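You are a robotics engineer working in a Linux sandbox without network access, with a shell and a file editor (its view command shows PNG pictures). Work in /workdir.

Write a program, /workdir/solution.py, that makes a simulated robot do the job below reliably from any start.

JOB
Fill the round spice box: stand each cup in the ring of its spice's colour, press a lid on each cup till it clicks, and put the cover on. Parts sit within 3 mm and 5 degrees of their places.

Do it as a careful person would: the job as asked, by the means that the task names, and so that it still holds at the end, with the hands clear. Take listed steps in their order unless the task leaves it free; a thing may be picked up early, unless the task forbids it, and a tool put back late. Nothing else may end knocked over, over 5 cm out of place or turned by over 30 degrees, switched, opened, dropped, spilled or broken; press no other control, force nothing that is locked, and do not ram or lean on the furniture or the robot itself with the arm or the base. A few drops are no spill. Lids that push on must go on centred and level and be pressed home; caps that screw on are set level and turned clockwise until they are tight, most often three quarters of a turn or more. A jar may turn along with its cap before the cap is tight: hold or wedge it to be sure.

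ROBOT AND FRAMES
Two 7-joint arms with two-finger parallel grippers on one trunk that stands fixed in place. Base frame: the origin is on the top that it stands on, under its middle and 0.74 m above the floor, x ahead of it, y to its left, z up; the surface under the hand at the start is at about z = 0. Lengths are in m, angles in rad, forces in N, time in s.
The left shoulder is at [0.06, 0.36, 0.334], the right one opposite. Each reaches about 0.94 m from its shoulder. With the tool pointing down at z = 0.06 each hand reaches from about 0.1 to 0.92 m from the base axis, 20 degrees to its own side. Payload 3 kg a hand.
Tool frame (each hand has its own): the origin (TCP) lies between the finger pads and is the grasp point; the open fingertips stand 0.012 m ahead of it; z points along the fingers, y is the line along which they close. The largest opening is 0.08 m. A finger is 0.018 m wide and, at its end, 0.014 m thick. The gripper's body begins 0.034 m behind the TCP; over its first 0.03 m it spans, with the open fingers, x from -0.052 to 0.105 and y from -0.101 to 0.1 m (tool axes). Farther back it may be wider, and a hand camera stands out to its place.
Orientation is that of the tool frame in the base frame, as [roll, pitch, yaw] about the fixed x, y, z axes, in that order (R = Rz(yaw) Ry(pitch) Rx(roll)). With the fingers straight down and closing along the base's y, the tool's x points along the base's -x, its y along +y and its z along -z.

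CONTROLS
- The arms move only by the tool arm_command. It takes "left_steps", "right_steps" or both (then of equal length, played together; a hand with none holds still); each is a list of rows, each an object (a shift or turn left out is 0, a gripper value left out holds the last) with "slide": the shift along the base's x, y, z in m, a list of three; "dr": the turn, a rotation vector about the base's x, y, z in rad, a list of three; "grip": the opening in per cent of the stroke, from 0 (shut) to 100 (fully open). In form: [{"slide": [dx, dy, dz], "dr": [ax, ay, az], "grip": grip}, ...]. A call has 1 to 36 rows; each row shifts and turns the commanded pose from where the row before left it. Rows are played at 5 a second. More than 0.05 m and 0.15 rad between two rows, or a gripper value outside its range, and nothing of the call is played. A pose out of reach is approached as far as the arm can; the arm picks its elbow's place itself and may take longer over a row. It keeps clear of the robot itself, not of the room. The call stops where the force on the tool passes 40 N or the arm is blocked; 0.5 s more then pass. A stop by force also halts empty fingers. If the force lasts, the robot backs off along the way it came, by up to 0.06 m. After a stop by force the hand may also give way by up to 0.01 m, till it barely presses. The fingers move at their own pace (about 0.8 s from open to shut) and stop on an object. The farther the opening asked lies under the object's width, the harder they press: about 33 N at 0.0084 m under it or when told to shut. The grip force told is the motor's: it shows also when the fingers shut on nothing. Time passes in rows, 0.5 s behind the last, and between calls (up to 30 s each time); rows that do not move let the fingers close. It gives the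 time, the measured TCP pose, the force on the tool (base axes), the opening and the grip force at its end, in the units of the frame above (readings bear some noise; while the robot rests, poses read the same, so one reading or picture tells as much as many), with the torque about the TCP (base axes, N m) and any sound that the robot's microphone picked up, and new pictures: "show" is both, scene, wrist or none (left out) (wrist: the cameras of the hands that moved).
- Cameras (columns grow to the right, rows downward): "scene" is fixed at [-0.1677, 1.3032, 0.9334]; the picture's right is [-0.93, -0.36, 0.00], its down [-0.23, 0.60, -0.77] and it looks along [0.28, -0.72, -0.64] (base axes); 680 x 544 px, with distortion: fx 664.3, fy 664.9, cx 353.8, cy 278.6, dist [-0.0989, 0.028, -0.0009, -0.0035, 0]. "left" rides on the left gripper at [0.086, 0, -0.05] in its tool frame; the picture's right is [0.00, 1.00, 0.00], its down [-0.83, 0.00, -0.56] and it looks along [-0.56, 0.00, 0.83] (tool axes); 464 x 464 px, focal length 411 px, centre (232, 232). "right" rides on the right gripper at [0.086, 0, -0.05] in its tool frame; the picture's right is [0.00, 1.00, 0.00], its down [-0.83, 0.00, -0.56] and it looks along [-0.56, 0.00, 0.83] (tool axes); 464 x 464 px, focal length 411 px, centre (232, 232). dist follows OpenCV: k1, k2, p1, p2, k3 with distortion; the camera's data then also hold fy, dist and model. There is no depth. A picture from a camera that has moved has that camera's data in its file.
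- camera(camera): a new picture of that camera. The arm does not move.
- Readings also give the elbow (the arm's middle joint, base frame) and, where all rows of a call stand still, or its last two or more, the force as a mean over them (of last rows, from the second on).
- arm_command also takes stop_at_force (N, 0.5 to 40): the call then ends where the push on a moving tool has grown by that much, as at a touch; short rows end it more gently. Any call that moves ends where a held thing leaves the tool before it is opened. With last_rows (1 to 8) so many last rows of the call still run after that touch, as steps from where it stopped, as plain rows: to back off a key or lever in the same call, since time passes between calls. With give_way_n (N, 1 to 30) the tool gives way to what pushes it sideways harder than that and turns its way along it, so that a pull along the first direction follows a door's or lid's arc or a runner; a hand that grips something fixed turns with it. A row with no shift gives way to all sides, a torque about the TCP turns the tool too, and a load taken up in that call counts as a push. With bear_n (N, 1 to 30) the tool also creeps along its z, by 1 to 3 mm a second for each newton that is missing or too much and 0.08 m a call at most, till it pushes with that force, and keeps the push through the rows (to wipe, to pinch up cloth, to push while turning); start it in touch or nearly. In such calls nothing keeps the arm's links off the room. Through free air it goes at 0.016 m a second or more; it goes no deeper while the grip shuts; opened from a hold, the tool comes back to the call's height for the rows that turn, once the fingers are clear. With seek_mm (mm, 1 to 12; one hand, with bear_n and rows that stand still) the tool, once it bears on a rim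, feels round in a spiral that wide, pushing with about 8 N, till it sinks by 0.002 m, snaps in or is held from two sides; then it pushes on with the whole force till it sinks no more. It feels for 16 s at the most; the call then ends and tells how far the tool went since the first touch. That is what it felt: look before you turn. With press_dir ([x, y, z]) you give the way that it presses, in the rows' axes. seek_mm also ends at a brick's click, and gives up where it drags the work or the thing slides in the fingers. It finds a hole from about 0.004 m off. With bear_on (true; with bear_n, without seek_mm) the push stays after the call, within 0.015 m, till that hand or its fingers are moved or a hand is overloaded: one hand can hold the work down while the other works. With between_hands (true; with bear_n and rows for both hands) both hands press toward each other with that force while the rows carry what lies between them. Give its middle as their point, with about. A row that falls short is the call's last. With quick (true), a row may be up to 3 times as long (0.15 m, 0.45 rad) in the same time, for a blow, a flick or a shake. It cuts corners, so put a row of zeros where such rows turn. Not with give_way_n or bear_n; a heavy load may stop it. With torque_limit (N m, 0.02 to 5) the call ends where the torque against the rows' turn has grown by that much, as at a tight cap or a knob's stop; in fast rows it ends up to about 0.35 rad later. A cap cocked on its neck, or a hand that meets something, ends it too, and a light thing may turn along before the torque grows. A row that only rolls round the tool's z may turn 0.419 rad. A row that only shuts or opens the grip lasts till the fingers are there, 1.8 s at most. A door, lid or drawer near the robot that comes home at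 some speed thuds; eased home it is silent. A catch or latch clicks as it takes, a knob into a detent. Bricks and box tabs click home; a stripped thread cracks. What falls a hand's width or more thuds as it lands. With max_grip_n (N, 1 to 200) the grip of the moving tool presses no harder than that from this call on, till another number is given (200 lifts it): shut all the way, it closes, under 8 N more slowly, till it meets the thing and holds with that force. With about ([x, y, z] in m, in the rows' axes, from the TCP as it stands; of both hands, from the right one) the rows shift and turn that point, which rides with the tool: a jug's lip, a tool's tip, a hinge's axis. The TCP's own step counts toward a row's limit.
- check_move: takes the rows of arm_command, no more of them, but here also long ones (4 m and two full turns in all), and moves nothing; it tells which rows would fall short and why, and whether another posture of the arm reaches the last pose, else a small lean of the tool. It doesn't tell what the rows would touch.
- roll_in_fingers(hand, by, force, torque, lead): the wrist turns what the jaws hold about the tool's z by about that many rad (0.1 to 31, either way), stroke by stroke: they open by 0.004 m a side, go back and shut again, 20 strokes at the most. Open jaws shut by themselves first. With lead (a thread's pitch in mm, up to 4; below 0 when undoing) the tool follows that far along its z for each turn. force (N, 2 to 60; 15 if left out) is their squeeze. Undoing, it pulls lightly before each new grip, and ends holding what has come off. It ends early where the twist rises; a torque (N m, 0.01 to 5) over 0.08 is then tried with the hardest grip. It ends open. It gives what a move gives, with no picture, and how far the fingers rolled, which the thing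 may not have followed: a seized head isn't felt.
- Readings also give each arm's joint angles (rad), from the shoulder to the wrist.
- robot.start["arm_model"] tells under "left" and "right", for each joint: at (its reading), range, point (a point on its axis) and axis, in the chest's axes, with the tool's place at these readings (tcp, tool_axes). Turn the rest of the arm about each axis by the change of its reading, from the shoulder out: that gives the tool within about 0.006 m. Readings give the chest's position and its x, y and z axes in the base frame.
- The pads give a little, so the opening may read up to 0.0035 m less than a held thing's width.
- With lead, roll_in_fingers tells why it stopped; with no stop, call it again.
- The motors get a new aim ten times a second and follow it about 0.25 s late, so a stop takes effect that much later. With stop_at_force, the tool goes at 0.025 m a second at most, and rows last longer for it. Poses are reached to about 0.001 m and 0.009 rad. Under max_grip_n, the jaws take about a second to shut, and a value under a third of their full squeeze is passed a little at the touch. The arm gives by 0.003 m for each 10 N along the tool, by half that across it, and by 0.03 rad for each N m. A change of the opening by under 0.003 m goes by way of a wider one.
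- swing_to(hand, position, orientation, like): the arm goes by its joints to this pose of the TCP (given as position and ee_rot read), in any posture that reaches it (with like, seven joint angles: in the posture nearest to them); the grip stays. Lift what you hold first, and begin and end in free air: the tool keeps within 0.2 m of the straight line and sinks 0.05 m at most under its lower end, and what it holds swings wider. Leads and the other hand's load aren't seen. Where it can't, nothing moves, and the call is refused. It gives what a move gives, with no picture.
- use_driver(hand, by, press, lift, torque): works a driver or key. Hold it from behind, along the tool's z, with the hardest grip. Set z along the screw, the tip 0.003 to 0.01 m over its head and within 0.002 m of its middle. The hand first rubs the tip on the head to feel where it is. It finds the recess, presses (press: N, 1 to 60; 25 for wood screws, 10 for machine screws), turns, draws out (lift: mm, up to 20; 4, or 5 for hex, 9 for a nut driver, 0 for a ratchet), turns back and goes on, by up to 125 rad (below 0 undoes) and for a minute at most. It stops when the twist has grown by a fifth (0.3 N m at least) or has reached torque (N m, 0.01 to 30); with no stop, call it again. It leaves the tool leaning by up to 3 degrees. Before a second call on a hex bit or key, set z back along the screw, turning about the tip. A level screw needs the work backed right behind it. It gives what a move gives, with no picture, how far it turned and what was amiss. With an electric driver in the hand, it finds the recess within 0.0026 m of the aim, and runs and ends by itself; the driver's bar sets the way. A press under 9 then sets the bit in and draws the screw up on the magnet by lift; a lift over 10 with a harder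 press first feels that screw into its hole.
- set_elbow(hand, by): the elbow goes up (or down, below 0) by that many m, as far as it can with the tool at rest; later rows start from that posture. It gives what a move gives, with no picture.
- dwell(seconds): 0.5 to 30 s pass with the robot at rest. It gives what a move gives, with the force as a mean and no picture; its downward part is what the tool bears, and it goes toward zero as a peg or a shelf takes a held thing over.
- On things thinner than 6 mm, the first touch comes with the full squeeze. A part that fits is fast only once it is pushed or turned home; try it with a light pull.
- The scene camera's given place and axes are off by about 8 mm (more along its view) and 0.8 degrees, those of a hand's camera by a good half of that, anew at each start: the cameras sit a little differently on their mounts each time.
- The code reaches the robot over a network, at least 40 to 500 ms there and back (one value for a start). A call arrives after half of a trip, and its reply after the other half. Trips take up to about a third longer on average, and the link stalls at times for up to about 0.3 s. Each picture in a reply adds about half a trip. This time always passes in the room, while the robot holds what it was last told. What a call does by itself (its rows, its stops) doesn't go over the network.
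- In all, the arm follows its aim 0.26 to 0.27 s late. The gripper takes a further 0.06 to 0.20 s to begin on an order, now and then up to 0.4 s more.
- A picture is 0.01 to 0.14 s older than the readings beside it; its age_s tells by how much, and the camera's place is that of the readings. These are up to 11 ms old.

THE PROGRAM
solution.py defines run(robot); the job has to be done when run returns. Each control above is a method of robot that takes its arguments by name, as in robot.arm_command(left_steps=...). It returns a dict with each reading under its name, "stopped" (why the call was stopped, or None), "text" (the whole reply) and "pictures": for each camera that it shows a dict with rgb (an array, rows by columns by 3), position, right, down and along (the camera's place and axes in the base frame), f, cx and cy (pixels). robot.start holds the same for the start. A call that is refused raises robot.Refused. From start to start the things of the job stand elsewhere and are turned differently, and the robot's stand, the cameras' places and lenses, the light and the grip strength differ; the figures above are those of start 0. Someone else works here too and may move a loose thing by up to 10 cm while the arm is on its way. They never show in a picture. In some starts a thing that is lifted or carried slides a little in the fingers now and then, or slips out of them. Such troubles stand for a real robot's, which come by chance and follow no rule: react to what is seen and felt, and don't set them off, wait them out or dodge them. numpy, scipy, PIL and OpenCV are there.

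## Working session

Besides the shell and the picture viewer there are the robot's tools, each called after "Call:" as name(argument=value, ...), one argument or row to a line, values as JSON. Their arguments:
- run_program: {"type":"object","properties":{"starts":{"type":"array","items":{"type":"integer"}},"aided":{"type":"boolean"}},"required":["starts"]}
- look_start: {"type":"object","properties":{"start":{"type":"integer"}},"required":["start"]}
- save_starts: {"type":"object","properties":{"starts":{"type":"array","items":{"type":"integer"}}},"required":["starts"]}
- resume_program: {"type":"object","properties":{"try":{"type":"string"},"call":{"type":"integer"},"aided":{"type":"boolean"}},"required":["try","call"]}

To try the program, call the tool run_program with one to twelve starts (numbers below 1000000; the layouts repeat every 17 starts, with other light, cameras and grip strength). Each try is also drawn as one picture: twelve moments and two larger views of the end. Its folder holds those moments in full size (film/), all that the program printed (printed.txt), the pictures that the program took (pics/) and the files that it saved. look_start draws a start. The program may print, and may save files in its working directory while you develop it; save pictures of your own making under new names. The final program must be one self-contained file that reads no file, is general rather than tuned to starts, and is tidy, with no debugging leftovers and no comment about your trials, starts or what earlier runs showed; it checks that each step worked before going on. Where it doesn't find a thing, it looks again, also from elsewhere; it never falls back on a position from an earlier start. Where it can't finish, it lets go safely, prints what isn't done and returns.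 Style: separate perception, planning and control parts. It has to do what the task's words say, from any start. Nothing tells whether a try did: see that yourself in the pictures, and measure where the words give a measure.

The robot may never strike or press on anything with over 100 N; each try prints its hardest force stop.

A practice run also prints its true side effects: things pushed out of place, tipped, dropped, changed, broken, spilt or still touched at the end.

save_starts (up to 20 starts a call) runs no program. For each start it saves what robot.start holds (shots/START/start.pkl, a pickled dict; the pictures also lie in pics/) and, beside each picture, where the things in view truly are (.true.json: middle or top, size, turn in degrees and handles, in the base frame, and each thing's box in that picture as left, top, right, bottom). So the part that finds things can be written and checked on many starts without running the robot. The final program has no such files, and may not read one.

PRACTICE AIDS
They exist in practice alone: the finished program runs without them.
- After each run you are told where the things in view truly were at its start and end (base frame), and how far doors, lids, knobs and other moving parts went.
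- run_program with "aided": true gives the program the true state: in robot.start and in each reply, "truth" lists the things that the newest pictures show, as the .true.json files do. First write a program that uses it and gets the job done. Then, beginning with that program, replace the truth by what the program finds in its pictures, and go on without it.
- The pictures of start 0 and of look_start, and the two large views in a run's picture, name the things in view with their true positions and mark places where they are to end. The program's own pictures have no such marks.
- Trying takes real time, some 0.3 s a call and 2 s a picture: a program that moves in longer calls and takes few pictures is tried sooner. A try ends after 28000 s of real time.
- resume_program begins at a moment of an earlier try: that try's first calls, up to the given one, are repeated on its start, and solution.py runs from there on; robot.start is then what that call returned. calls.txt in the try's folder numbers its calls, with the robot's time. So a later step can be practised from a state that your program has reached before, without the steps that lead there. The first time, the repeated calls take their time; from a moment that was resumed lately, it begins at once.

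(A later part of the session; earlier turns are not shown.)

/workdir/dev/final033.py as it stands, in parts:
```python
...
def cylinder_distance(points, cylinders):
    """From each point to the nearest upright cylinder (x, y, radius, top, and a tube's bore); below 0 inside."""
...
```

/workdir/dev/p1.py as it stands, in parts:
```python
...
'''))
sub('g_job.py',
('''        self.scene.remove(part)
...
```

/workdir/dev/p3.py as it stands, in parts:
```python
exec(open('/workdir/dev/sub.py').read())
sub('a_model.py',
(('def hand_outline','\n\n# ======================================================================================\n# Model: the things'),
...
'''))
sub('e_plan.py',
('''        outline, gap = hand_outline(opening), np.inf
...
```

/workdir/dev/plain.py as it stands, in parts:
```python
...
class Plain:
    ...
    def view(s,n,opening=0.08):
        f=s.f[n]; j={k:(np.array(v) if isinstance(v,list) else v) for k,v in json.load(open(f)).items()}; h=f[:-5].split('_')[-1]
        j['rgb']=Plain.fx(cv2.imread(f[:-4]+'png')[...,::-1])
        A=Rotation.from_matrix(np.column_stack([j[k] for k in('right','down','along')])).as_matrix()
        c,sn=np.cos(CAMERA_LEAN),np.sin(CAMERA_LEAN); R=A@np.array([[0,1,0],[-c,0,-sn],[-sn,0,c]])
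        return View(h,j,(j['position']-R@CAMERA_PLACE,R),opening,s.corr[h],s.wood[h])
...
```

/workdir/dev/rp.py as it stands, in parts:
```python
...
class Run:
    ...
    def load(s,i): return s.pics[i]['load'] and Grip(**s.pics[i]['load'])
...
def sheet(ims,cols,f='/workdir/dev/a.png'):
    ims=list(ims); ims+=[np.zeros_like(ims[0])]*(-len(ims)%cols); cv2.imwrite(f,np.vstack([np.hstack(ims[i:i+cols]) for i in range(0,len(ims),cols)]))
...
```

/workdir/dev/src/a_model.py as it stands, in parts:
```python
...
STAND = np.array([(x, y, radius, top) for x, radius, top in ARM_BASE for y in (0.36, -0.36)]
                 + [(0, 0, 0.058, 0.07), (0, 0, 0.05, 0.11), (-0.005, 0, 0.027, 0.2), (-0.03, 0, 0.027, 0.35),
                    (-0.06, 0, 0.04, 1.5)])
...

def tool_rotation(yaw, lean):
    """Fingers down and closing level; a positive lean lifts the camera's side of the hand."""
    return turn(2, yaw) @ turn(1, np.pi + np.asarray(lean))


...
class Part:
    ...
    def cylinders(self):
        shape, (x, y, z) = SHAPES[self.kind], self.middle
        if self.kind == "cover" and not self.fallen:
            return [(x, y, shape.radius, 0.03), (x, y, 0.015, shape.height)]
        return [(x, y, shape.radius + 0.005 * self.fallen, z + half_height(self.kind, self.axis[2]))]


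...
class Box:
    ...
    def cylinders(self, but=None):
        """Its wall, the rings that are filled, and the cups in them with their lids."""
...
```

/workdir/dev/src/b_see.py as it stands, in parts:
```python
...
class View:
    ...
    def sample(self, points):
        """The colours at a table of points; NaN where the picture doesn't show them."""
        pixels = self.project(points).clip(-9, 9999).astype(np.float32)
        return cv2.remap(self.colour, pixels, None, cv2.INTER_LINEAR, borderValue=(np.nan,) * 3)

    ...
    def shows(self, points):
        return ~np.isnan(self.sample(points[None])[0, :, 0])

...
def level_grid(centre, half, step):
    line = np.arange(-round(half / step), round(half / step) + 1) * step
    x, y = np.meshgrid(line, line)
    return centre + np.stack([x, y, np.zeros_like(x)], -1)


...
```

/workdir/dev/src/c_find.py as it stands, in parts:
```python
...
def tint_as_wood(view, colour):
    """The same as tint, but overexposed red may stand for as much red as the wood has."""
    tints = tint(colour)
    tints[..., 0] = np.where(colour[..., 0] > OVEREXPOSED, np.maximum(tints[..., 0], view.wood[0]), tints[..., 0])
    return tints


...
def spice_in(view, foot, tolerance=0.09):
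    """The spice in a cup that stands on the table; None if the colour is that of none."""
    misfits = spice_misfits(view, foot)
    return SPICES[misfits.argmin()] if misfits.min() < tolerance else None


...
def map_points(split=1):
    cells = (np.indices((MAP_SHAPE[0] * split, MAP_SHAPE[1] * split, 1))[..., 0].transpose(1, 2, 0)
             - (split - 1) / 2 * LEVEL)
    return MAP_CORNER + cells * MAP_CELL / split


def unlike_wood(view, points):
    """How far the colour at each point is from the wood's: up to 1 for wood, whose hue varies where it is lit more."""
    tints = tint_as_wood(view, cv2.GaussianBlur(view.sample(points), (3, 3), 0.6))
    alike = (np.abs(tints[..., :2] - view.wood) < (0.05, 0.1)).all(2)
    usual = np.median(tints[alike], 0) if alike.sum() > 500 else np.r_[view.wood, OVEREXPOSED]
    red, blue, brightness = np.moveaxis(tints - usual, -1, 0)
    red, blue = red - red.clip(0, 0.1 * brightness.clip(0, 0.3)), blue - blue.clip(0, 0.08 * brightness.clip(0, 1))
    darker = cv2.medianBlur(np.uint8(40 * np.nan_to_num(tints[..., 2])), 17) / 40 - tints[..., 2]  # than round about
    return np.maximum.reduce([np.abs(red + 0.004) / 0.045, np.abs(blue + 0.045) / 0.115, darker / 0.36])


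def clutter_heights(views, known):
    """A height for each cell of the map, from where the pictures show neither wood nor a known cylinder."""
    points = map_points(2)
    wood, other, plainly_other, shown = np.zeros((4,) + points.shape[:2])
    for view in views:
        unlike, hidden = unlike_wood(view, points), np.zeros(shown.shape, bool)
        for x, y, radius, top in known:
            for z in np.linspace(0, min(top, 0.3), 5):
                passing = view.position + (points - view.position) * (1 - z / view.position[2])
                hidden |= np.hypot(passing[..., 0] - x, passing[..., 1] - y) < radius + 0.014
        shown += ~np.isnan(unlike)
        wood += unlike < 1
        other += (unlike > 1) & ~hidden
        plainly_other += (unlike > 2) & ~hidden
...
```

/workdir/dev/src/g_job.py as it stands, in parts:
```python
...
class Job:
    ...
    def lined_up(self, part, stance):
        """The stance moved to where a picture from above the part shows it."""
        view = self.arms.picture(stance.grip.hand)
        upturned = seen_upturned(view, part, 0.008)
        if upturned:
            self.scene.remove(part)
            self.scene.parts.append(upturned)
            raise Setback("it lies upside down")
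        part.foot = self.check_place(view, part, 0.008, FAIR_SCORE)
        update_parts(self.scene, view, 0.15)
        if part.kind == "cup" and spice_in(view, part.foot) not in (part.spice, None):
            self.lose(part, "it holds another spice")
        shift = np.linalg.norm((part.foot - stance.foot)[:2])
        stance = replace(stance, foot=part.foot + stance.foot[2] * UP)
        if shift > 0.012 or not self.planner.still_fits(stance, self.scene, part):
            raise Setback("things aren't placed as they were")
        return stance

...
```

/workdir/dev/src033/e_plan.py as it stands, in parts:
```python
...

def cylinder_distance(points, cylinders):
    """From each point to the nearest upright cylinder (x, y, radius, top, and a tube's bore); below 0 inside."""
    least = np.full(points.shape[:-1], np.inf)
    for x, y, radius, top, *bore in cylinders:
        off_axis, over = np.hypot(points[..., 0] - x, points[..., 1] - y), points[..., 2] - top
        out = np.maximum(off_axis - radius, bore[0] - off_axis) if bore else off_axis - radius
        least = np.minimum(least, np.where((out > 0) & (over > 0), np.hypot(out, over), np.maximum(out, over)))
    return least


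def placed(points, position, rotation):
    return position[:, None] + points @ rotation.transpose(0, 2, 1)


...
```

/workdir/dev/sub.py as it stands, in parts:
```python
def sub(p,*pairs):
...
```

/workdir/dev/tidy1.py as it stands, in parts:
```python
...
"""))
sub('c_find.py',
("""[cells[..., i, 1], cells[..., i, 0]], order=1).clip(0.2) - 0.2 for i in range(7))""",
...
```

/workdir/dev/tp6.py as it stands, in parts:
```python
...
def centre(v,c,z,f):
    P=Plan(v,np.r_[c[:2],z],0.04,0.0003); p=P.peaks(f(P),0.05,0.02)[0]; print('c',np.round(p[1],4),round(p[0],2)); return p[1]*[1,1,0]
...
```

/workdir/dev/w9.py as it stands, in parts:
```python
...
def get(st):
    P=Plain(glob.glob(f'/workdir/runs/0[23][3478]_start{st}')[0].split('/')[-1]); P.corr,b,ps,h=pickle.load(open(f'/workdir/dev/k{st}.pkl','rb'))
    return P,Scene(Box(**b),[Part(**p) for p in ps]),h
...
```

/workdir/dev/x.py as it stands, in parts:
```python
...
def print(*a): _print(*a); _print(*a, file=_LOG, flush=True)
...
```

View /workdir/dev/a.png

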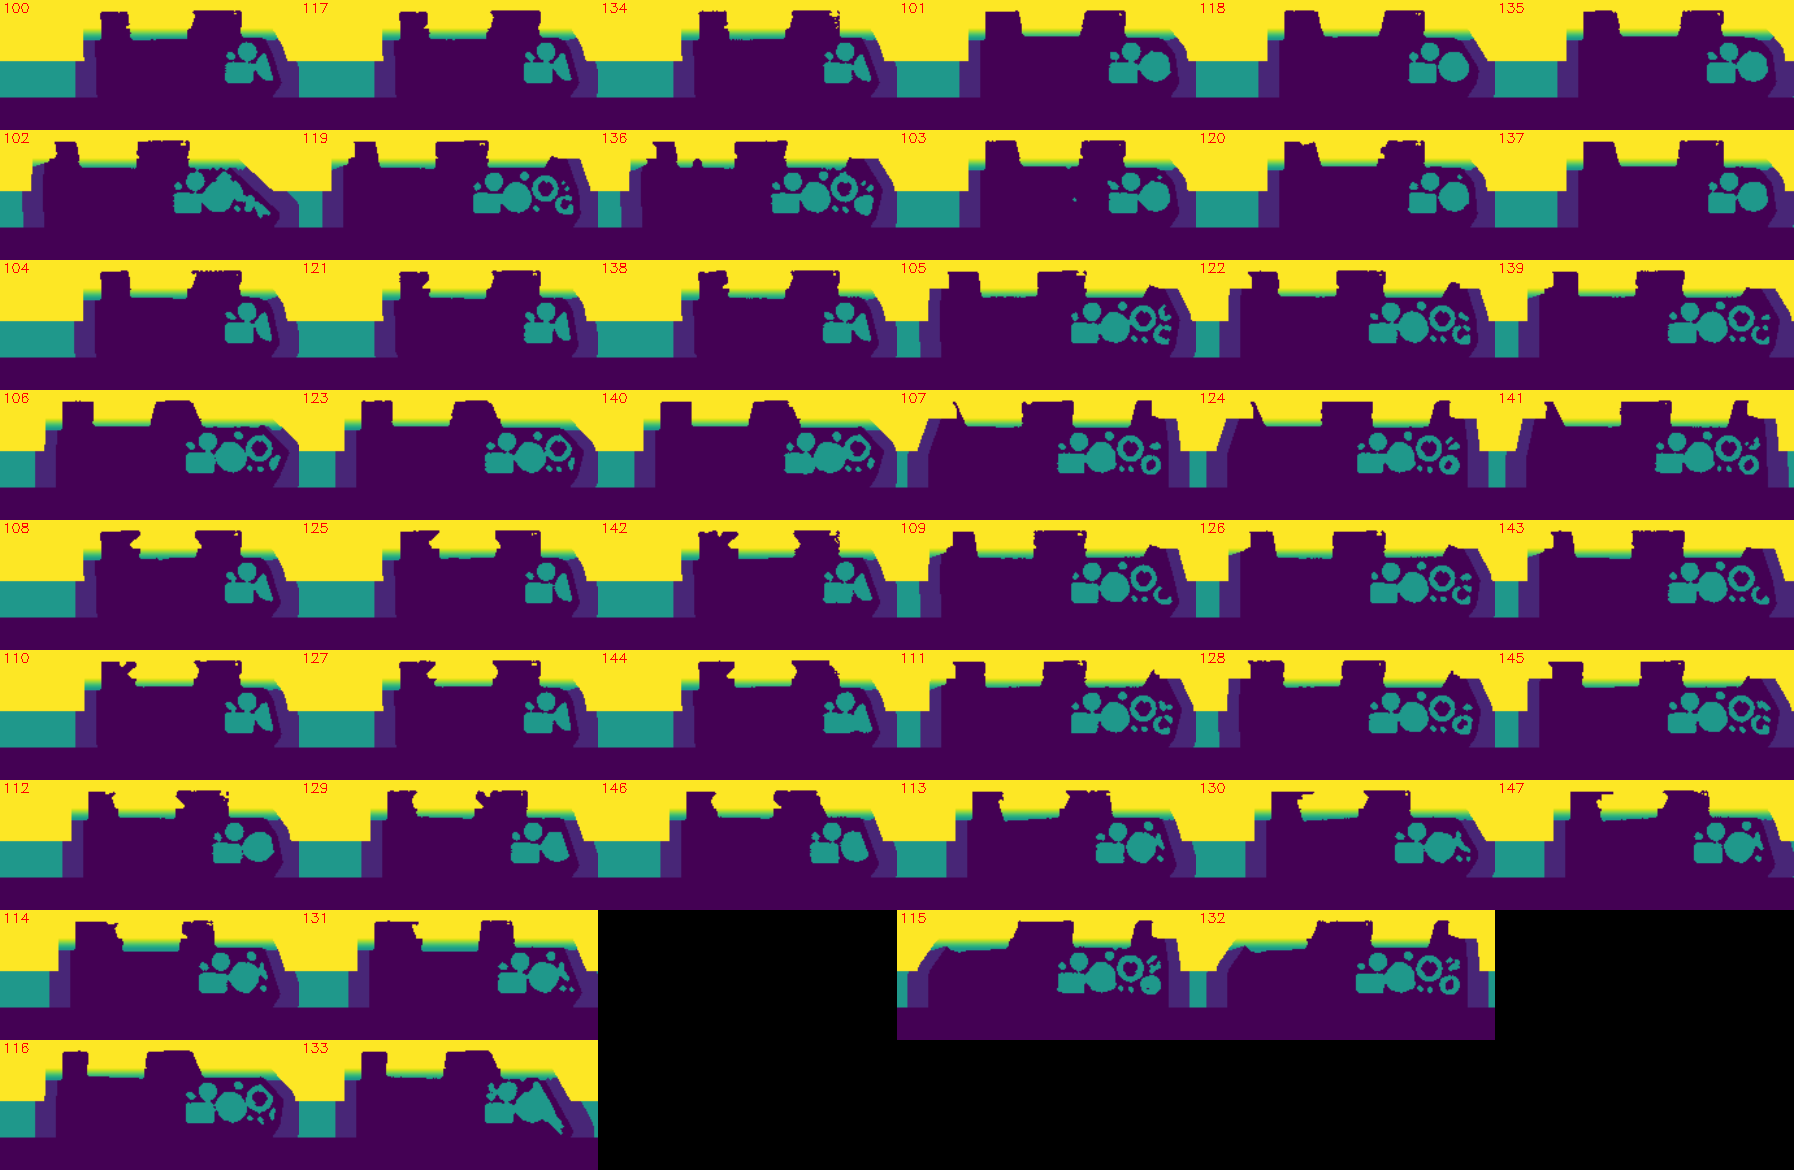

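```bash
cd /workdir; cat dev/w9.py; cat > dev/w14.py <<'E'
__name__='x'; exec(open('/workdir/dev/w9.py').read())
P,sc,h=get(103); vs=[P.view(n) for n in P.n[:12]]
h=clutter_heights(vs,sc.cylinders()+list(STAND))
lab,n=ndimage.label(h>0.1)
for i in range(1,n+1):
    pts=map_points()[lab==i]; print(i,len(pts),pts.mean(0))
    if len(pts)<12: c=pts.mean(0)
print([(p.kind,p.spice,p.foot) for p in sc.parts if np.linalg.norm(p.foot-c)<0.12])
ims=[]
for v in vs:
    g=level_grid(c,0.1,0.001)
    if v.shows(c[None])[0]:
        im=np.uint8(np.nan_to_num(np.exp(v.sample(g))-8).clip(0,255))[...,::-1].copy(); cv2.circle(im,(100,100),15,(0,0,255),1); ims.append(im)
sheet(ims,6)
E
python3 dev/w14.py
```

```text
exec(open('/workdir/dev/plain.py').read())
def get(st):
    P=Plain(glob.glob(f'/workdir/runs/0[23][3478]_start{st}')[0].split('/')[-1]); P.corr,b,ps,h=pickle.load(open(f'/workdir/dev/k{st}.pkl','rb'))
    return P,Scene(Box(**b),[Part(**p) for p in ps]),h
if __name__=='__main__':
  ims=[]
  for st in (118,136,109,144,115,142,146,102,133,111,100,120):
    P,sc,h=get(st); same=[pickle.load(open(f'/workdir/dev/k{s}.pkl','rb'))[3]>0 for s in range(100+(st-100)%17,148,17)]
    true=np.min(same,0).repeat(2,0).repeat(2,1); false=(h>0.1).repeat(2,0).repeat(2,1)&~ndimage.binary_dilation(true,iterations=4)
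    pts=map_points(2); free=~ndimage.binary_dilation(true,iterations=6)&(cylinder_distance(pts,sc.cylinders()+list(STAND))>0.03)&(pts[...,0]>-0.03)&(pts[...,0]<0.58)&(pts[...,1]<sc.box.centre[1]+0.4)
    lab,_=ndimage.label(ndimage.binary_erosion(true&(pts[...,0]<0.36)&(pts[...,1]<0)&(pts[...,1]>sc.box.centre[1]-0.68),iterations=3)); board=lab>0
    vs=[P.view(n) for n in P.n[:12]]; T=[tint(cv2.GaussianBlur(v.sample(pts),(3,3),.6)) for v in vs]
    A=np.zeros((300,600,3),np.uint8)
    for hand in HANDS:
        u=np.nanmedian(np.vstack([t[free] for v,t in zip(vs,T) if v.hand==hand]),0)
        for m,col in ((free,(90,160,90)),(board,(255,100,0)),(false,(0,0,255))):
            o=np.vstack([t[m] for v,t in zip(vs,T) if v.hand==hand])-u; o=o[~np.isnan(o[:,0])][::(6 if m is free else 1)]
            x=(o[:,2]*100+130).clip(0,299).astype(int)
            A[(150-o[:,0]*700).clip(0,299).astype(int),x]=col; A[(150-o[:,1]*700).clip(0,299).astype(int),x+300]=col
    for y in (0.041,-0.049): A[int(150-y*700),:300]=200
    for y in (0.07,-0.16): A[int(150-y*700),300:]=200
    A[:,130]=A[:,430]=120; A[:,0]=255
    cv2.putText(A,str(st),(2,14),0,.5,(0,255,255)); ims.append(A)
  sheet(ims,3)
1 11376 [0.693 0.223 0.   ]
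2 773 [ 0.312 -0.682  0.   ]
3 6 [ 0.308 -0.172  0.   ]
4 159 [ 0.448 -0.605  0.   ]
5 41 [ 0.419 -0.468  0.   ]
6 8 [ 0.48  -0.825  0.   ]
7 1 [ 0.73 -0.52  0.  ]
[]
```

View /workdir/dev/a.png

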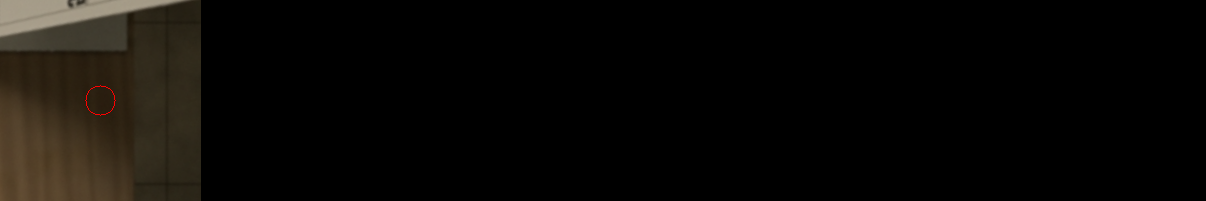

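```bash
cd /workdir; sed -i 's/if len(pts)<12: c=pts.mean(0)/if i==3: c=pts.mean(0)/' dev/w14.py; python3 dev/w14.py
```

```text
1 11376 [0.693 0.223 0.   ]
2 773 [ 0.312 -0.682  0.   ]
3 6 [ 0.308 -0.172  0.   ]
4 159 [ 0.448 -0.605  0.   ]
5 41 [ 0.419 -0.468  0.   ]
6 8 [ 0.48  -0.825  0.   ]
7 1 [ 0.73 -0.52  0.  ]
[('cup', 'salt', array([ 0.284, -0.213,  0.   ])), ('lid', '', array([ 0.206, -0.213,  0.   ]))]
```

View /workdir/dev/a.png

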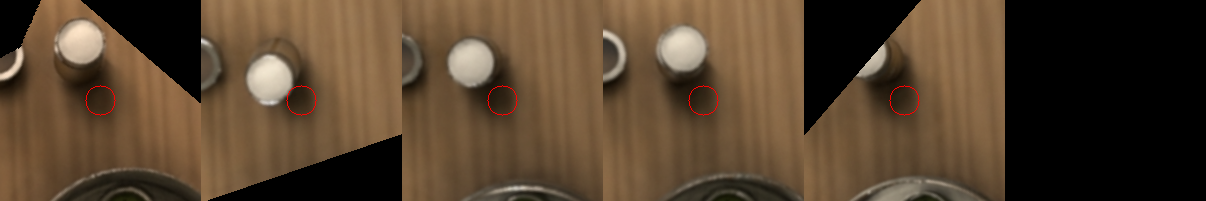

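```bash
cd /workdir; cat dev/sub.py; cat dev/w11.py; cat > dev/w15.py <<'E'
__name__='x'; exec(open('/workdir/dev/w9.py').read())
pts=map_points(2)
for st in range(100,148):
    P,sc,h=get(st); vs=[P.view(n) for n in P.n[:12]]
    if st==146: sc=get(129)[1]
    same=[pickle.load(open(f'/workdir/dev/k{s}.pkl','rb'))[3]>0 for s in range(100+(st-100)%17,148,17)]
    true=np.min(same,0).repeat(2,0).repeat(2,1)
    d=cylinder_distance(pts,sc.cylinders()+list(STAND))
    free=~ndimage.binary_dilation(true,iterations=8)&(pts[...,0]>-0.03)&(pts[...,0]<0.52)&(pts[...,1]<sc.box.centre[1]+0.42)&(pts[...,1]>sc.box.centre[1]-0.42)
    res=[]
    D=[]
    for view in vs:
        tints = tint_as_wood(view, cv2.GaussianBlur(view.sample(pts), (3, 3), 0.6))
        darker = (cv2.medianBlur(np.uint8(40 * np.nan_to_num(tints[..., 2])), 17) / 40 - tints[..., 2])/0.36
        hidden=np.zeros(d.shape,bool)
        for x, y, radius, top in sc.cylinders()+list(STAND):
            for z in np.linspace(0, min(top, 0.3), 3):
                passing = view.position + (pts - view.position) * (1 - z / view.position[2])
                hidden |= np.hypot(passing[..., 0] - x, passing[..., 1] - y) < radius + 0.014
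        D.append(np.where(hidden,0,np.nan_to_num(darker)))
    D=np.max(D,0)
    print(st,[round(float(D[free&(d>a)].max()),2) for a in (0.014,0.025,0.035,0.045,0.06)],flush=True)
E
python3 dev/w15.py
```

```text
def sub(p,*pairs):
    p='/workdir/dev/src/'+p; s=open(p).read()
    for a,b in pairs:
        if isinstance(a,tuple):
            i=s.index(a[0]); j=s.index(a[1],i) if a[1] else len(s); s=s[:i]+b+s[j:]
        else:
            assert a in s,(p,a); s=s.replace(a,b)
    open(p,'w').write(s)
__name__='x'; exec(open('/workdir/dev/w9.py').read())
bp=ndimage.binary_propagation
def spy(seed,mask):
    L=sys._getframe(1).f_locals; lab,n=ndimage.label(mask); pts=L['points']; out=[]
    for i in range(1,n+1):
        m=lab==i; c=pts[m].mean(0)
        if m.sum()<1200 and c[0]<0.6 and c[1]>sc.box.centre[1]-0.72: out.append((c[0].round(2).item(),(c[1]-sc.box.centre[1]).round(2).item(),int(m.sum()),int((m&(L['plainly_other']>0)).sum()),int((m&seed).sum())))
    print(st,out,flush=True); return bp(seed,mask=mask)
ndimage.binary_propagation=spy
for st in (131,141,114,121,147,144,142,118,136,109,115,120,134,140,126,113,129,130,124,107,101):
    P,sc,h=get(st); vs=[P.view(n) for n in P.n[:12]]; clutter_heights(vs,sc.cylinders()+list(STAND))
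100 [1.95, 1.44, 0.99, 0.68, 0.31]
101 [1.94, 1.4, 0.71, 0.52, 0.31]
102 [2.05, 1.17, 0.54, 0.45, 0.41]
103 [3.1, 1.85, 0.97, 0.56, 0.4]
104 [2.26, 1.37, 0.96, 0.5, 0.18]
105 [0.98, 0.66, 0.43, 0.43, 0.32]
106 [1.38, 1.04, 0.62, 0.35, 0.21]
107 [1.38, 1.16, 0.73, 0.42, 0.21]
108 [1.8, 1.22, 0.78, 0.49, 0.42]
109 [0.79, 0.48, 0.35, 0.33, 0.27]
110 [2.75, 1.57, 0.95, 0.58, 0.43]
111 [0.87, 0.47, 0.26, 0.23, 0.21]
112 [1.22, 0.91, 0.56, 0.44, 0.31]
113 [1.38, 0.73, 0.49, 0.3, 0.28]
114 [1.62, 0.93, 0.74, 0.64, 0.26]
115 [1.88, 1.16, 0.7, 0.5, 0.29]
116 [1.99, 1.24, 0.63, 0.51, 0.35]
117 [2.16, 1.43, 1.1, 0.7, 0.37]
118 [1.01, 0.61, 0.51, 0.4, 0.3]
119 [1.3, 0.73, 0.36, 0.3, 0.26]
120 [1.24, 0.8, 0.52, 0.4, 0.29]
121 [2.03, 1.27, 0.74, 0.5, 0.22]
122 [1.91, 1.43, 0.94, 0.65, 0.43]
123 [1.41, 1.05, 0.76, 0.33, 0.18]
124 [0.77, 0.66, 0.49, 0.35, 0.2]
125 [0.89, 0.43, 0.21, 0.21, 0.19]
126 [0.83, 0.42, 0.3, 0.21, 0.21]
127 [2.43, 1.68, 1.05, 0.57, 0.48]
128 [1.68, 1.19, 0.72, 0.72, 0.37]
129 [1.73, 1.44, 0.88, 0.53, 0.34]
130 [1.82, 1.23, 0.72, 0.47, 0.42]
131 [1.18, 0.78, 0.58, 0.35, 0.25]
132 [1.57, 1.1, 0.77, 0.56, 0.35]
133 [1.73, 1.16, 0.75, 0.55, 0.46]
134 [1.11, 0.66, 0.46, 0.32, 0.32]
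135 [1.89, 1.48, 0.77, 0.41, 0.26]
136 [2.11, 1.09, 0.6, 0.54, 0.39]
137 [0.84, 0.33, 0.21, 0.21, 0.21]
138 [2.16, 1.3, 0.97, 0.55, 0.19]
139 [1.2, 0.92, 0.58, 0.47, 0.41]
140 [1.05, 0.67, 0.48, 0.31, 0.26]
141 [1.26, 1.15, 0.77, 0.42, 0.19]
142 [1.17, 0.51, 0.35, 0.34, 0.34]
143 [1.44, 0.92, 0.7, 0.41, 0.4]
144 [1.46, 1.09, 0.8, 0.46, 0.46]
145 [1.89, 1.25, 0.8, 0.72, 0.43]
146 [0.91, 0.46, 0.28, 0.23, 0.18]
147 [1.66, 1.04, 0.64, 0.52, 0.52]
```

```bash
cd /workdir; grep -n "cylinder_distance" dev/src/d_measure.py dev/src/c_find.py; cat > /tmp/e.py <<'E'
exec(open('/workdir/dev/sub.py').read())
s=open('/workdir/dev/src/e_plan.py').read()
i=s.index('def cylinder_distance'); j=s.index('def placed'); block=s[i:j]
sub('e_plan.py',(block,''))
sub('a_model.py',('def tool_rotation(',block+'def tool_rotation('))
sub('c_find.py',
('''def unlike_wood(view, points):
    """How far the colour at each point is from the wood's: up to 1 for wood, whose hue varies where it is lit more."""
''','''def unlike_wood(view, points, shaded):
    """How far the colour at each point is from the wood's: up to 1 for wood, whose hue varies where it is lit more.

    Steel that mirrors the wood shows by being darker than what is round it, but so does a shadow.
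    """
'''),
('''/ 40 - tints[..., 2]  # than round about
''','''/ 40 - tints[..., 2]
    darker[shaded] = 0
'''),
('''    for view in views:
        unlike, hidden = unlike_wood(view, points), ''','''    shaded = cylinder_distance(points, known) < 0.05
    for view in views:
        unlike, hidden = unlike_wood(view, points, shaded), '''))
sub('g_job.py',('spice_in(view, part.foot) not in','spice_in(view, part.foot, 0.15) not in'))
E
python3 /tmp/e.py; sed -n 1,430p dev/src/d_measure.py
```

```text
dev/src/d_measure.py:309:        self.relief = 0.003 * sum(cylinder_distance(self.grid + z * UP, self.cylinders) < -0.002
dev/src/d_measure.py:333:                                  solid - cylinder_distance(middles, self.cylinders),


# The circular edges of each thing: radius, height over its foot, and the half of the circle
# that shows (1: towards the camera, -1: away from it, 0: both).
EDGES = {
    "ring": ((0.0246, 0.0152, 0), (0.0262, 0.0171, 0), (0.0278, 0.0169, 0), (0.0234, 0.005, -1)),
    "cup": ((0.0207, 0.04, 0), (0.0219, 0.0394, 0), (0.0219, 0.0335, 1), (0.024, 0.0335, 1), (0.024, 0.0026, 1)),
    "lid": ((0.019, 0.012, 0), (0.0242, 0.012, 0), (0.0253, 0.0111, 1), (0.0253, 0.0005, 1)),
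    "upturned cup": ((0.022, 0.04, 1), (0.024, 0.0378, 0), (0.024, 0.0065, 1)),
    "upturned lid": ((0.0226, 0.0115, 0), (0.0253, 0.012, 0), (0.019, 0.002, -1), (0.0253, 0.002, 1)),
    "cover": ((0.0938, 0.0296, 0), (0.1071, 0.0255, 0), (0.0144, 0.0539, -1), (0.0128, 0.0294, 1), (0.0146, 0.0414, 1)),
    "box": ((BOX_BORE, 0.0348, 0),),
}
EDGES["seated cup"] = EDGES["cup"] + 2 * EDGES["cup"][:1]  # the rim counts most: the ring's edges resemble the others
POOR_SCORE, FAIR_SCORE, SURE_SCORE = 0.2, 0.4, 0.52
FALLEN_SCORE, SEATED_SCORE, CONCLUSIVE_SCORE = 0.4, 0.45, 0.48
UPSIDE_DOWN_DOUBT = 0.05
UPTURNED_LEAD = {"cup": 0.08, "lid": 0.0}  # by so much the upturned outline must suit a picture better
SURE_TRUST, CERTAIN = 0.75, 99  # a part whose sightings sum to less than the first may be something else
BOX_BONUS = 0.08  # in the box a fallen part is partly hidden, and nothing else is like it
# A held part may shift across the fingers, along their closing line and along its own axis, and it may lean.
HOLD_SPREAD = np.array([0.001, 0.0015, 0.0015, 0.015])
HOLD_DOUBT = np.array([0.002, np.inf, 0.0014, 0.035])  # a picture doesn't tell smaller changes than these


def axes_round(axis, towards):
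    """Rows x, y and z of a round thing with this axis, with y turned towards a direction."""
    across = unit(np.cross(axis, towards + 1e-9))
    return np.stack([across, np.cross(across, axis), axis], -2)


def outline_of(kind, foot, axis, eye):
    """Points on the edges of a round thing that an eye sees, from its foot, and the edges' directions there."""
    frame, points, tangents = axes_round(axis, eye - foot), [], []
    for radius, height, half in EDGES[kind]:
        outward = heading(np.linspace(0, 2 * np.pi, 72 if radius < 0.05 else 200, endpoint=False)) @ frame
        outward = outward[half * (outward @ (eye - foot) - radius) >= 0]
        points.append(radius * outward + height * axis)
        tangents.append(np.cross(axis, outward))
    radius, off_axis = SHAPES["cup"].radius, frame[1] @ (eye - foot)
    if kind == "cup" and off_axis > 2 * radius:
        for side in np.arcsin(radius / off_axis) * np.array([1, -1]) + (0, np.pi):
            points.append(radius * heading(side) @ frame + np.linspace(0.004, 0.03, 20)[:, None] * axis)
            tangents.append(np.tile(axis, (20, 1)))
    return np.vstack(points), np.vstack(tangents)


def in_plain_sight(points, eye, cylinders):
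    """Which points no upright cylinder hides from the eye."""
    clear = np.ones(len(points), bool)
    for x, y, radius, top, *bore in cylinders:
        run = (eye - points)[:, :2] * (np.clip(top - points[:, 2], 0, None) / (eye[2] - points[:, 2]))[:, None]
        start = points[:, :2] - (x, y)
        if bore:
            clear &= np.linalg.norm(start + run, axis=1) < bore[0]
        else:
            share = np.clip(-(start * run).sum(1) / ((run ** 2).sum(1) + 1e-12), 0, 1)
            clear &= (np.linalg.norm(start + share[:, None] * run, axis=1) > radius) | (points[:, 2] > top)
    return clear


def at_pixels(image, pixels, interpolation=cv2.INTER_LINEAR):
    return cv2.remap(image, np.float32(pixels).clip(-9, 9999), None, interpolation)


def edge_agreement(view, points, tangents, edges=None, counted=None):
    """For rows of outlines (n, m, 3): how well the picture's edges run along each (up to 1)."""
    pixels = view.project(points)
    x, y = np.moveaxis(view.project(points + 1e-4 * tangents) - pixels, -1, 0)
    edges = at_pixels(view.edges if edges is None else edges, pixels)
    along = (edges[..., 0] * (y * y - x * x) - edges[..., 1] * 2 * x * y) / (x * x + y * y + 1e-12)
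    return np.average(along, 1, counted)


@dataclass
class Fix:
    """A measured place, how well the edges agree with it, and the share of them that showed."""
    foot: np.ndarray
    score: float
    shown: float


def agreement_map(view, kind, foot, reach, step, cylinders):
    """A grid of feet round this one, how well an upright thing on each suits the picture, and how much of it shows."""
    points, tangents = outline_of(kind, foot, UP, view.position)
    seen = in_plain_sight(foot + points, view.position, cylinders) & view.shows(foot + points)
    feet = level_grid(foot, reach, step)
    if seen.sum() < 30:
        return feet, np.zeros(feet.shape[:2]), 0.0
    scores = edge_agreement(view, feet.reshape(-1, 1, 3) + points[seen], tangents[seen])
    return feet, scores.reshape(feet.shape[:2]), seen.mean()


def locate(view, kind, foot, reach, cylinders=()):
    """The exact place of an upright thing that stands within reach of this foot, at its height."""
    step = view.pixel_size(foot)
    for half, step in ((reach, step), (step, step / 5)):
        feet, scores, shown = agreement_map(view, kind, foot, half, step, cylinders)
        foot = feet.reshape(-1, 3)[scores.argmax()] if shown else foot
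    return Fix(foot, scores.max(), shown)


def seen_upturned(view, part, reach):
    """A cup or a lid on the table as a fallen part, if the picture shows it upside down; else None."""
    if part.kind not in UPTURNED_LEAD:
        return None
    upright, upturned = (locate(view, kind, part.foot, reach) for kind in (part.kind, "upturned " + part.kind))
    note("upturned?", upright, upturned)
    if upturned.score < max(upright.score + UPTURNED_LEAD[part.kind], FAIR_SCORE):
        return None
    return replace(part, foot=upturned.foot + SHAPES[part.kind].height * UP, trust=CERTAIN, fallen=True, axis=-UP)


def fit_hold(view, grip, reach, seed):
    """The change of the grip, within this reach, with which the part's outline suits the picture best, and a score."""
    (position, rotation), height = view.tool, SHAPES[grip.kind].height
    top, frame, change = grip.foot + height * grip.axis, grip.frame, np.zeros(4)

    def misfit(changes, edges, points, tangents):
        tilt = turn(1, changes[3] - change[3]) @ rotation.T
        outlines = position + (top + changes[:3].T[:, None] @ frame) @ rotation.T + points @ tilt
        doubt = 0.035 * np.tanh((changes.T / HOLD_SPREAD) ** 2).sum(1)
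        return doubt - edge_agreement(view, outlines, tangents @ tilt, edges)

    swarm = np.random.default_rng(seed).normal(0, 0.4, (300, 4)).clip(-1, 1) * reach
    for edges in (view.edges + cv2.GaussianBlur(view.edges, (0, 0), 3), view.edges):
        found = grip.changed(change)
        points, tangents = outline_of(grip.kind, found.foot, found.axis, (view.position - position) @ rotation)
        seen = view.shows(position + (found.foot + points) @ rotation.T)
        if seen.sum() < 30:
            return change, 0.0
        fit = differential_evolution(
            misfit, np.outer(reach, (-1, 1)), (edges, points[seen] - height * found.axis, tangents[seen]), "rand1bin",
            maxiter=40, init=swarm, tol=0, mutation=(0.3, 0.7), recombination=0.9, seed=seed, polish=False,
            vectorized=True, updating="deferred")
        swarm, change = fit.population[np.argsort(fit.population_energies)[:80]], fit.x
    return change, -fit.fun


def locate_held(view, grip):
    """How a part really sits between the fingers, and a score. The search widens until it is found."""
    change, score = np.zeros(4), 0.0
    for seed, (across, along, lean) in enumerate(((0.001, 0.002, 0.03), (0.001, 0.008, 0.03), (0.0015, 0.008, 0.15),
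                                                  (0.0015, 0.012, 0.3), (0.006, 0.012, 0.15), (0.012, 0.012, 0.3))):
        trial = fit_hold(view, grip, np.array([across, 0.002, along, lean]), seed)
        if trial[1] > score + 0.03 * seed:
            change, score = trial
        if score > SURE_SCORE:
            break
    return grip.changed(change * (np.abs(change) > HOLD_DOUBT)), score


def update_parts(scene, view, half):
    """Bring the parts on the table up to date with what a picture shows so far round its middle."""
    sighted = [part for part in find_parts(view, view.aim(), half) if scene.is_credible(part)]
    for part in [part for part in scene.parts if not part.fallen]:
        same = [other for other in sighted if (other.kind, other.spice) == (part.kind, part.spice)
                and np.linalg.norm(other.foot - part.foot) < 0.025]
        fix = locate(view, part.kind, same[0].foot if same else part.foot, 0.006, scene.cylinders(but=part))
        if same:
            sighted.remove(same[0])
            part.foot, part.trust = fix.foot, part.trust + same[0].trust
        elif fix.shown > 0.85 and fix.score < FAIR_SCORE and np.abs(part.foot - view.aim()).max() < half:
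            scene.parts.remove(part)
    scene.parts += sighted


def box_outlines(box):
    """For what is uppermost in each ring, and for the wall: its kind, its foot and what may hide it."""
    uppermost = {"empty": ("ring", 0), "cup": ("seated cup", SHAPES["cup"].seat), "lid": ("lid", SHAPES["lid"].seat)}
    rings = [(kind, box.ring(i) + height * UP, box.cylinders(but=i))
             for i in range(7) for kind, height in [uppermost[box.state(i)]]]
    return rings + [("box", box.centre, box.cylinders()[1:])]


def best_box_nearby(view, box):
    """The box shifted and turned a little, so that all its edges together suit the picture best."""
    step, reach, yaws = 0.0005, 0.005, np.linspace(-0.05, 0.05, 15)
    shifts, votes = level_grid(np.zeros(3), reach, step), 0
    for kind, foot, around in box_outlines(box):
        feet, scores, shown = agreement_map(view, kind, foot, reach + 0.0035, step, around)
        cells = (box.centre + (turn(2, yaws) @ (foot - box.centre))[:, None, None] + shifts - feet[0, 0]) / step
        scores = cv2.GaussianBlur(scores, (3, 3), 0.6)
        votes = votes + shown * ndimage.map_coordinates(scores, [cells[..., 1], cells[..., 0]], order=1)
    votes = votes - 40 * (np.linalg.norm(shifts, axis=2) + RING_SPACING * np.abs(yaws)[:, None, None])
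    yaw, *cell = np.unravel_index(votes.argmax(), votes.shape)
    return replace(box, centre=box.centre + shifts[tuple(cell)], yaw=box.yaw + yaws[yaw])


def confirm_box(view, box):
    """The box where a close picture shows it; None if it isn't about at its place."""
    box = best_box_nearby(view, box)
    fixes = [locate(view, kind, foot, 0.0008, around) for kind, foot, around in box_outlines(box)]
    weights = np.array([fix.shown if fix.shown > 0.25 else 0 for fix in fixes])
    if weights.sum() < 0.5 or np.average([fix.score for fix in fixes], 0, weights) < FAIR_SCORE:
        return None
    shift = np.average([fix.foot - foot for fix, (_, foot, _) in zip(fixes, box_outlines(box))], 0, weights)
    return replace(box, centre=box.centre + shift)


def locate_seat(view, box, kind, ring):
    """Where a part's foot belongs, by the ring or the cup that it goes onto if that shows well."""
    seat = box.seat(kind, ring)
    below, foot, around = box_outlines(box)[ring]
    fix = locate(view, below, foot, 0.0008, around)
    note("seat", fix, (fix.foot - foot) * 1e3)
    return np.r_[fix.foot[:2], seat[2]] if kind != "cover" and fix.score > FAIR_SCORE and fix.shown > 0.3 else seat


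def is_in_place(view, box, kind, ring):
    """Whether the picture shows the part on its seat, rather than what was there before."""
    around = box.cylinders(but=ring)
    now = locate(view, kind, box.seat(kind, ring), 0.003, around)
    before = locate(view, "cup", box.seat("cup", ring), 0.002, around).score if kind == "lid" else 0
    note("seated", now, (now.foot - box.seat(kind, ring)) * 1e3, round(before, 2))
    return now.score > max(FAIR_SCORE, before)


def locate_box(view, box):
    """The box at or near its last place; None if the picture doesn't show it."""
    found = confirm_box(view, box)
    rough = None if found else find_box(view, box, view.aim(), 0.22)
    return confirm_box(view, rough[1]) if rough else found


def calibrate(views, box):
    """The corrections of the cameras' places that make their pictures of the empty box agree.

    Gives them with the box as they show it; None if no corrections do that.
    """
    values = np.r_[np.zeros(12), box.centre[:2], box.yaw]

    def apply(values):
        for view in views:
            view.correct(values[:12].reshape(2, 6)[HANDS.index(view.hand)])
        return replace(box, centre=np.r_[values[12:14], 0], yaw=values[14])

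    def misses(values, sightings):
        trial = apply(values)
        return np.concatenate([view.project(trial.ring(i) + RING_HEIGHT * UP) - pixel for view, i, pixel in sightings]
                              + [0.3 * values[:12] / np.tile(np.repeat((0.005, 0.008), 3), 2)])

    for reach in (0.004, 0.002, 0.0015):
        sightings, placed_box = [], apply(values)
        for view in views:
            rough = find_box(view, placed_box, placed_box.centre, 0.125) if reach > 0.003 else (0, placed_box)
            rings = box_outlines(rough[1])[:7] if rough else []
            fixes = [locate(view, kind, foot, reach, around) for kind, foot, around in rings]
            sightings += [(view, i, view.project(fix.foot + RING_HEIGHT * UP))
                          for i, fix in enumerate(fixes) if fix.score > FAIR_SCORE and fix.shown > 0.7]
        if any(sum(view.hand == hand for view, *_ in sightings) < 14 for hand in HANDS):
            return None
        fit = least_squares(misses, values, loss="soft_l1", f_scale=0.4, x_scale=1e-3, args=(sightings,))
        values = fit.x
    if np.percentile(np.abs(fit.fun[:-12]), 90) > 1.5:
        return None
    return dict(zip(HANDS, values[:12].reshape(2, 6))), apply(values)


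# The edges of a part however it lies: as in EDGES, and the range in which they show, as the
# sine of the eye's elevation over the part's own level.
FALLEN_EDGES = {
    "cup": ((0.0207, 0.04, 0, 0.1, 1), (0.024, 0.0335, 1, 0.3, 1), (0.024, 0.0026, 1, 0.1, 1),
            (0.0219, 0.0394, 1, -0.8, 0.1), (0.0218, 0, 0, -0.7, 0.1), (0.024, 0.0026, 0, -1, -0.6),
            (0.024, 0.0335, 1, -1, -0.6)),
    "lid": ((0.019, 0.012, 0, 0.1, 1), (0.025, 0.0115, -1, 0.1, 1), (0.025, 0.0115, 1, -1, 1),
            (0.0253, 0.0005, 1, -1, 1), (0.0253, 0.0005, -1, -1, 0), (0.0226, 0.0005, 0, -1, -0.6),
            (0.019, 0.01, -1, -1, -0.6)),
    "cover": tuple((*edge, -1, 1) for edge in EDGES["cover"]),
}


def edge_table(kind, count):
    """Points from a part's foot (y towards the eye), the edge's direction at each, and the range in which it shows."""
    shape, angles = SHAPES[kind], (np.arange(count) + 0.5) * 2 * np.pi / count
    rows = [(*(radius * heading(angle) + height * UP), *heading(angle + np.pi / 2), *shows)
            for radius, height, half, *shows in FALLEN_EDGES[kind] for angle in angles if half * np.sin(angle) >= 0]
    if kind != "cover":
        flanks = np.linspace(0, 0.85 * shape.height, round(count * shape.height / 0.13) + 2)[1:-1]
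        rows += [(*(shape.radius * heading(angle) + height * UP), *UP, -0.9, 0.9)
                 for height in flanks for angle in (0.1, np.pi - 0.1)]
    return np.array(rows)


def unexplained_edges(view, scene):
    """The picture's edges, with those of the known things toned down."""
    weight = np.ones(view.edges.shape[:2], np.float32)
    for kind, foot, around in box_outlines(scene.box) + [(part.kind, part.foot, []) for part in scene.parts]:
        points = foot + outline_of(kind, foot, UP, view.position)[0]
        for pixel in view.project(points[in_plain_sight(points, view.position, around)]).clip(-9, 9999):
            cv2.circle(weight, pixel.round().astype(int).tolist(), 2, 0.3, -1)
    return view.edges * weight[..., None]


def betters_nearby(points, scores):
    """For each point, how many in the same small cube have a higher score."""
    cubes = np.floor(points / 0.015) @ [1e6, 1e3, 1]
    order = np.lexsort((-scores, cubes))
    return (np.arange(len(order)) - np.searchsorted(cubes[order], cubes[order]))[np.argsort(order)]


class FallenPartSearch:
    """Finds a part that may lie any way round: many random poses, of which the best climb to better ones."""

    def __init__(self, views, scene, kind, spot, reach):
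        self.views, self.scene, self.kind, self.spot, self.reach = views, scene, kind, spot * LEVEL, reach
        self.cylinders, self.random = scene.box.cylinders() + scene.part_cylinders(), np.random.default_rng()
        self.grid = level_grid(self.spot, reach + 0.12, 0.001)
        self.relief = 0.003 * sum(cylinder_distance(self.grid + z * UP, self.cylinders) < -0.002
                                  for z in np.arange(0, 0.05, 0.003))
        self.horizons = [self.horizon(view) for view in views]
        self.new_edges = [unexplained_edges(view, scene) for view in views]
        seated = [Part("lid", scene.box.seat("lid", ring)) for ring in scene.box.lidded]
        self.known = np.array([scene.box.centre - UP] + [part.middle for part in scene.parts + seated])

    def ground(self, points):
        """The height of the known things under these points."""
        cells = ((points - self.grid[0, 0]) / 0.001).astype(int).clip(0, len(self.grid) - 1)
        return self.relief[cells[..., 1], cells[..., 0]]

    def horizon(self, view):
        """For each pixel the height under which the known things hide what lies on its ray."""
        rays = view.rays()
        heights = np.zeros(rays.shape[:2], np.float32)
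        for z in np.arange(0, 0.05, 0.003):
            heights[self.ground(view.position + rays * (z - view.position[2]) / rays[..., 2:]) > z + 0.002] = z
        return heights

    def plausibility(self, middles, axes):
        """Below 0 for a part that would be sunk in the table or in other things; a little less when upside down."""
        solid = {"cup": 0.018, "lid": -0.004, "cover": 0.0}[self.kind]
        sunk = np.maximum.reduce([half_height(self.kind, axes[:, 2]) - middles[:, 2],
                                  solid - cylinder_distance(middles, self.cylinders),
                                  0.012 - cdist(middles, self.known).min(1)])
        return UPSIDE_DOWN_DOUBT * np.minimum(axes[:, 2], 0) - 100 * np.clip(sunk - 0.002, 0, None)

    def agreement(self, middles, axes, view, edges, horizon, table):
        """How well one picture's edges suit a part in each of these poses; hidden edges count less against it."""
        sight = unit(view.position - middles)
        frames, elevation = axes_round(axes, sight), (sight * axes).sum(1, keepdims=True)
        points = middles[:, None] + (table[:, :3] - SHAPES[self.kind].height / 2 * UP) @ frames
        facing = (elevation >= table[:, 6]) & (elevation <= table[:, 7])
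        shown = facing & (points[..., 2] >= at_pixels(horizon, view.project(points), cv2.INTER_NEAREST))
        agreement = edge_agreement(view, points, table[:, 3:6] @ frames, edges, shown + 1e-6)
        return agreement * shown.sum(1) * 2 / (shown.sum(1) + facing.sum(1))

    def scores(self, middles, axes, pictures, table):
        batches = np.array_split(np.arange(len(axes)), len(axes) // 1000 + 1)
        return self.plausibility(middles, axes) + np.concatenate([
            np.mean([self.agreement(middles[batch], axes[batch], *picture, table)
                     for picture in zip(self.views, pictures, self.horizons)], 0) for batch in batches])

    def resting_height(self, middles, axes):
        """Of the middle of a part that is let down, turned like this, onto the table or what stands there."""
        shape = SHAPES[self.kind]
        rim = (shape.radius - 0.002) * heading(np.arange(10) * np.pi / 5)
        top = (0.026 if self.kind == "cover" else shape.height) * UP
        body = np.vstack([rim + top] + {"cup": [rim, rim / 2], "lid": [rim, rim / 2 + top], "cover": []}[self.kind])
        points = middles[:, None] * LEVEL + (body - shape.height / 2 * UP) @ axes_round(axes, UP)
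        return np.maximum((self.ground(points) - points[..., 2]).max(1), half_height(self.kind, axes[:, 2]))

    def shaken(self, poses, spread):
        """Poses (middle and axis) after a random step that moves the part's rim by about so much."""
        steps = self.random.normal(0, spread, (2, len(poses), 3))
        return poses[:, :3] + steps[0], unit(poses[:, 3:6] + steps[1] / SHAPES[self.kind].radius)

    def guesses(self, count):
        """Random poses round the spot that have settled a little, as a fallen part does."""
        upright = 10 if self.kind == "cover" else self.random.choice([0, 0, 0, 4], (count, 1))
        axes = unit(self.random.normal(0, 1, (count, 3)) + upright * UP)
        offsets = np.sqrt(self.random.random((count, 1))) * heading(self.random.uniform(0, 2 * np.pi, count))
        poses = np.c_[self.spot + self.reach * offsets + UP, axes]
        for _ in range(12):
            middles, axes = self.shaken(poses, 0.003)
            middles[:, 2] = self.resting_height(middles, axes)
            poses = np.where(middles[:, 2:] < poses[:, 2:3], np.c_[middles, axes], poses)
        in_box = np.linalg.norm(poses[:, :2] - self.scene.box.centre[:2], axis=1) < BOX_RADIUS + 0.01
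        poses[:, 2] += in_box * 0.017 * self.random.random(count) ** 3
        return poses[poses[:, 2] < 0.057 + SHAPES[self.kind].height / 2]

    def climb(self, middles, axes, pictures, table, keep, spreads):
        """So many of these poses, good and spread out, bettered by random steps of these sizes (mm); the best first."""
        scores = self.scores(middles, axes, pictures, table)
        order = np.argsort(0.02 * np.log1p(betters_nearby(middles, scores)) - scores)
        poses = np.c_[middles, axes, scores][order[:keep]]
        for spread in np.repeat(spreads, 6):
            middles, axes = self.shaken(poses, spread / 1000)
            trials = np.c_[middles, axes, self.scores(middles, axes, pictures, table)]
            poses = np.where(trials[:, 6:] > poses[:, 6:], trials, poses)
        poses = poses[np.argsort(-poses[:, 6])]
        return poses[:, :3], poses[:, 3:6], poses[0, 6]

    def polish(self, middle, axis):
        """The exact pose near this one, either way up. Its trust is its mean score by all edges and by new ones."""
        middles, axes = np.repeat([(middle, axis), (middle, -axis)], 30, 0).transpose(1, 0, 2)
        table, all_edges = edge_table(self.kind, 60), [view.edges for view in self.views]
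        middles, axes, score = self.climb(middles, axes, all_edges, table, 60, (2, 1.5, 1, 1, 0.5, 0.3, 0.2))
        in_box = np.linalg.norm(middles[0] - self.scene.box.centre) < BOX_RADIUS
        bonus = BOX_BONUS * in_box - UPSIDE_DOWN_DOUBT * min(axes[0, 2], 0)
        trust = (score + self.scores(middles[:1], axes[:1], self.new_edges, table)[0]) / 2 + bonus
        return Part(self.kind, middles[0] - SHAPES[self.kind].height / 2 * axes[0], "", trust, True, axes[0])

    def on_seats(self):
        """The poses that suit the pictures best at the seats near the spot that lack such a part."""
        seats = [self.scene.box.seat(self.kind, ring) for ring in self.scene.box.lacking(self.kind)]
        return [self.polish(Part(self.kind, seat).middle, UP)
                for seat in seats if np.linalg.norm(seat - self.spot) < self.reach]

    def find(self):
        """The likeliest such part round the spot."""
        soft = [2 * cv2.GaussianBlur(edges, (0, 0), 2.5) for edges in self.new_edges]
        mixed = [(a + b) / 2 for a, b in zip(self.new_edges, soft)]
        middles, axes = np.hsplit(np.vstack([self.guesses(100000) for _ in range(3 if self.reach > 0.1 else 1)]), 2)
        for pictures, points, keep, spreads in ((soft, 12, 12000, (3, 2)), (soft, 12, 4000, (2.5, 2, 1.5, 1.5)),
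                                                (mixed, 18, 1500, (2, 1.5, 1.5, 1, 1, 1, 0.7)),
                                                (self.new_edges, 36, 200, (1.5, 1, 1, 0.7, 0.7, 0.5, 0.5, 0.3))):
            middles, axes, _ = self.climb(middles, axes, pictures, edge_table(self.kind, points), keep, spreads)
        return max([self.polish(middles[0], axes[0])] + self.on_seats(), key=lambda part: part.trust)


def seat_taken_by(part, box, clicked):
    """The ring in which a fallen part has come to sit as it should; None if there is none."""
    limits = {"cup": (0.003, 0.15), "lid": (0.004, 0.2) if clicked else (0.0015, 0.06), "cover": (0.002, 0.018)}
    height, tilt = limits[part.kind]
    for ring in box.lacking(part.kind):
        off = part.foot - box.seat(part.kind, ring)
        belongs = part.kind != "cup" or part.spice == box.spices[ring]
        if belongs and np.linalg.norm(off[:2]) < 0.005 and off[2] < height and part.axis[2] > np.cos(tilt):
            return ring
    return None
```

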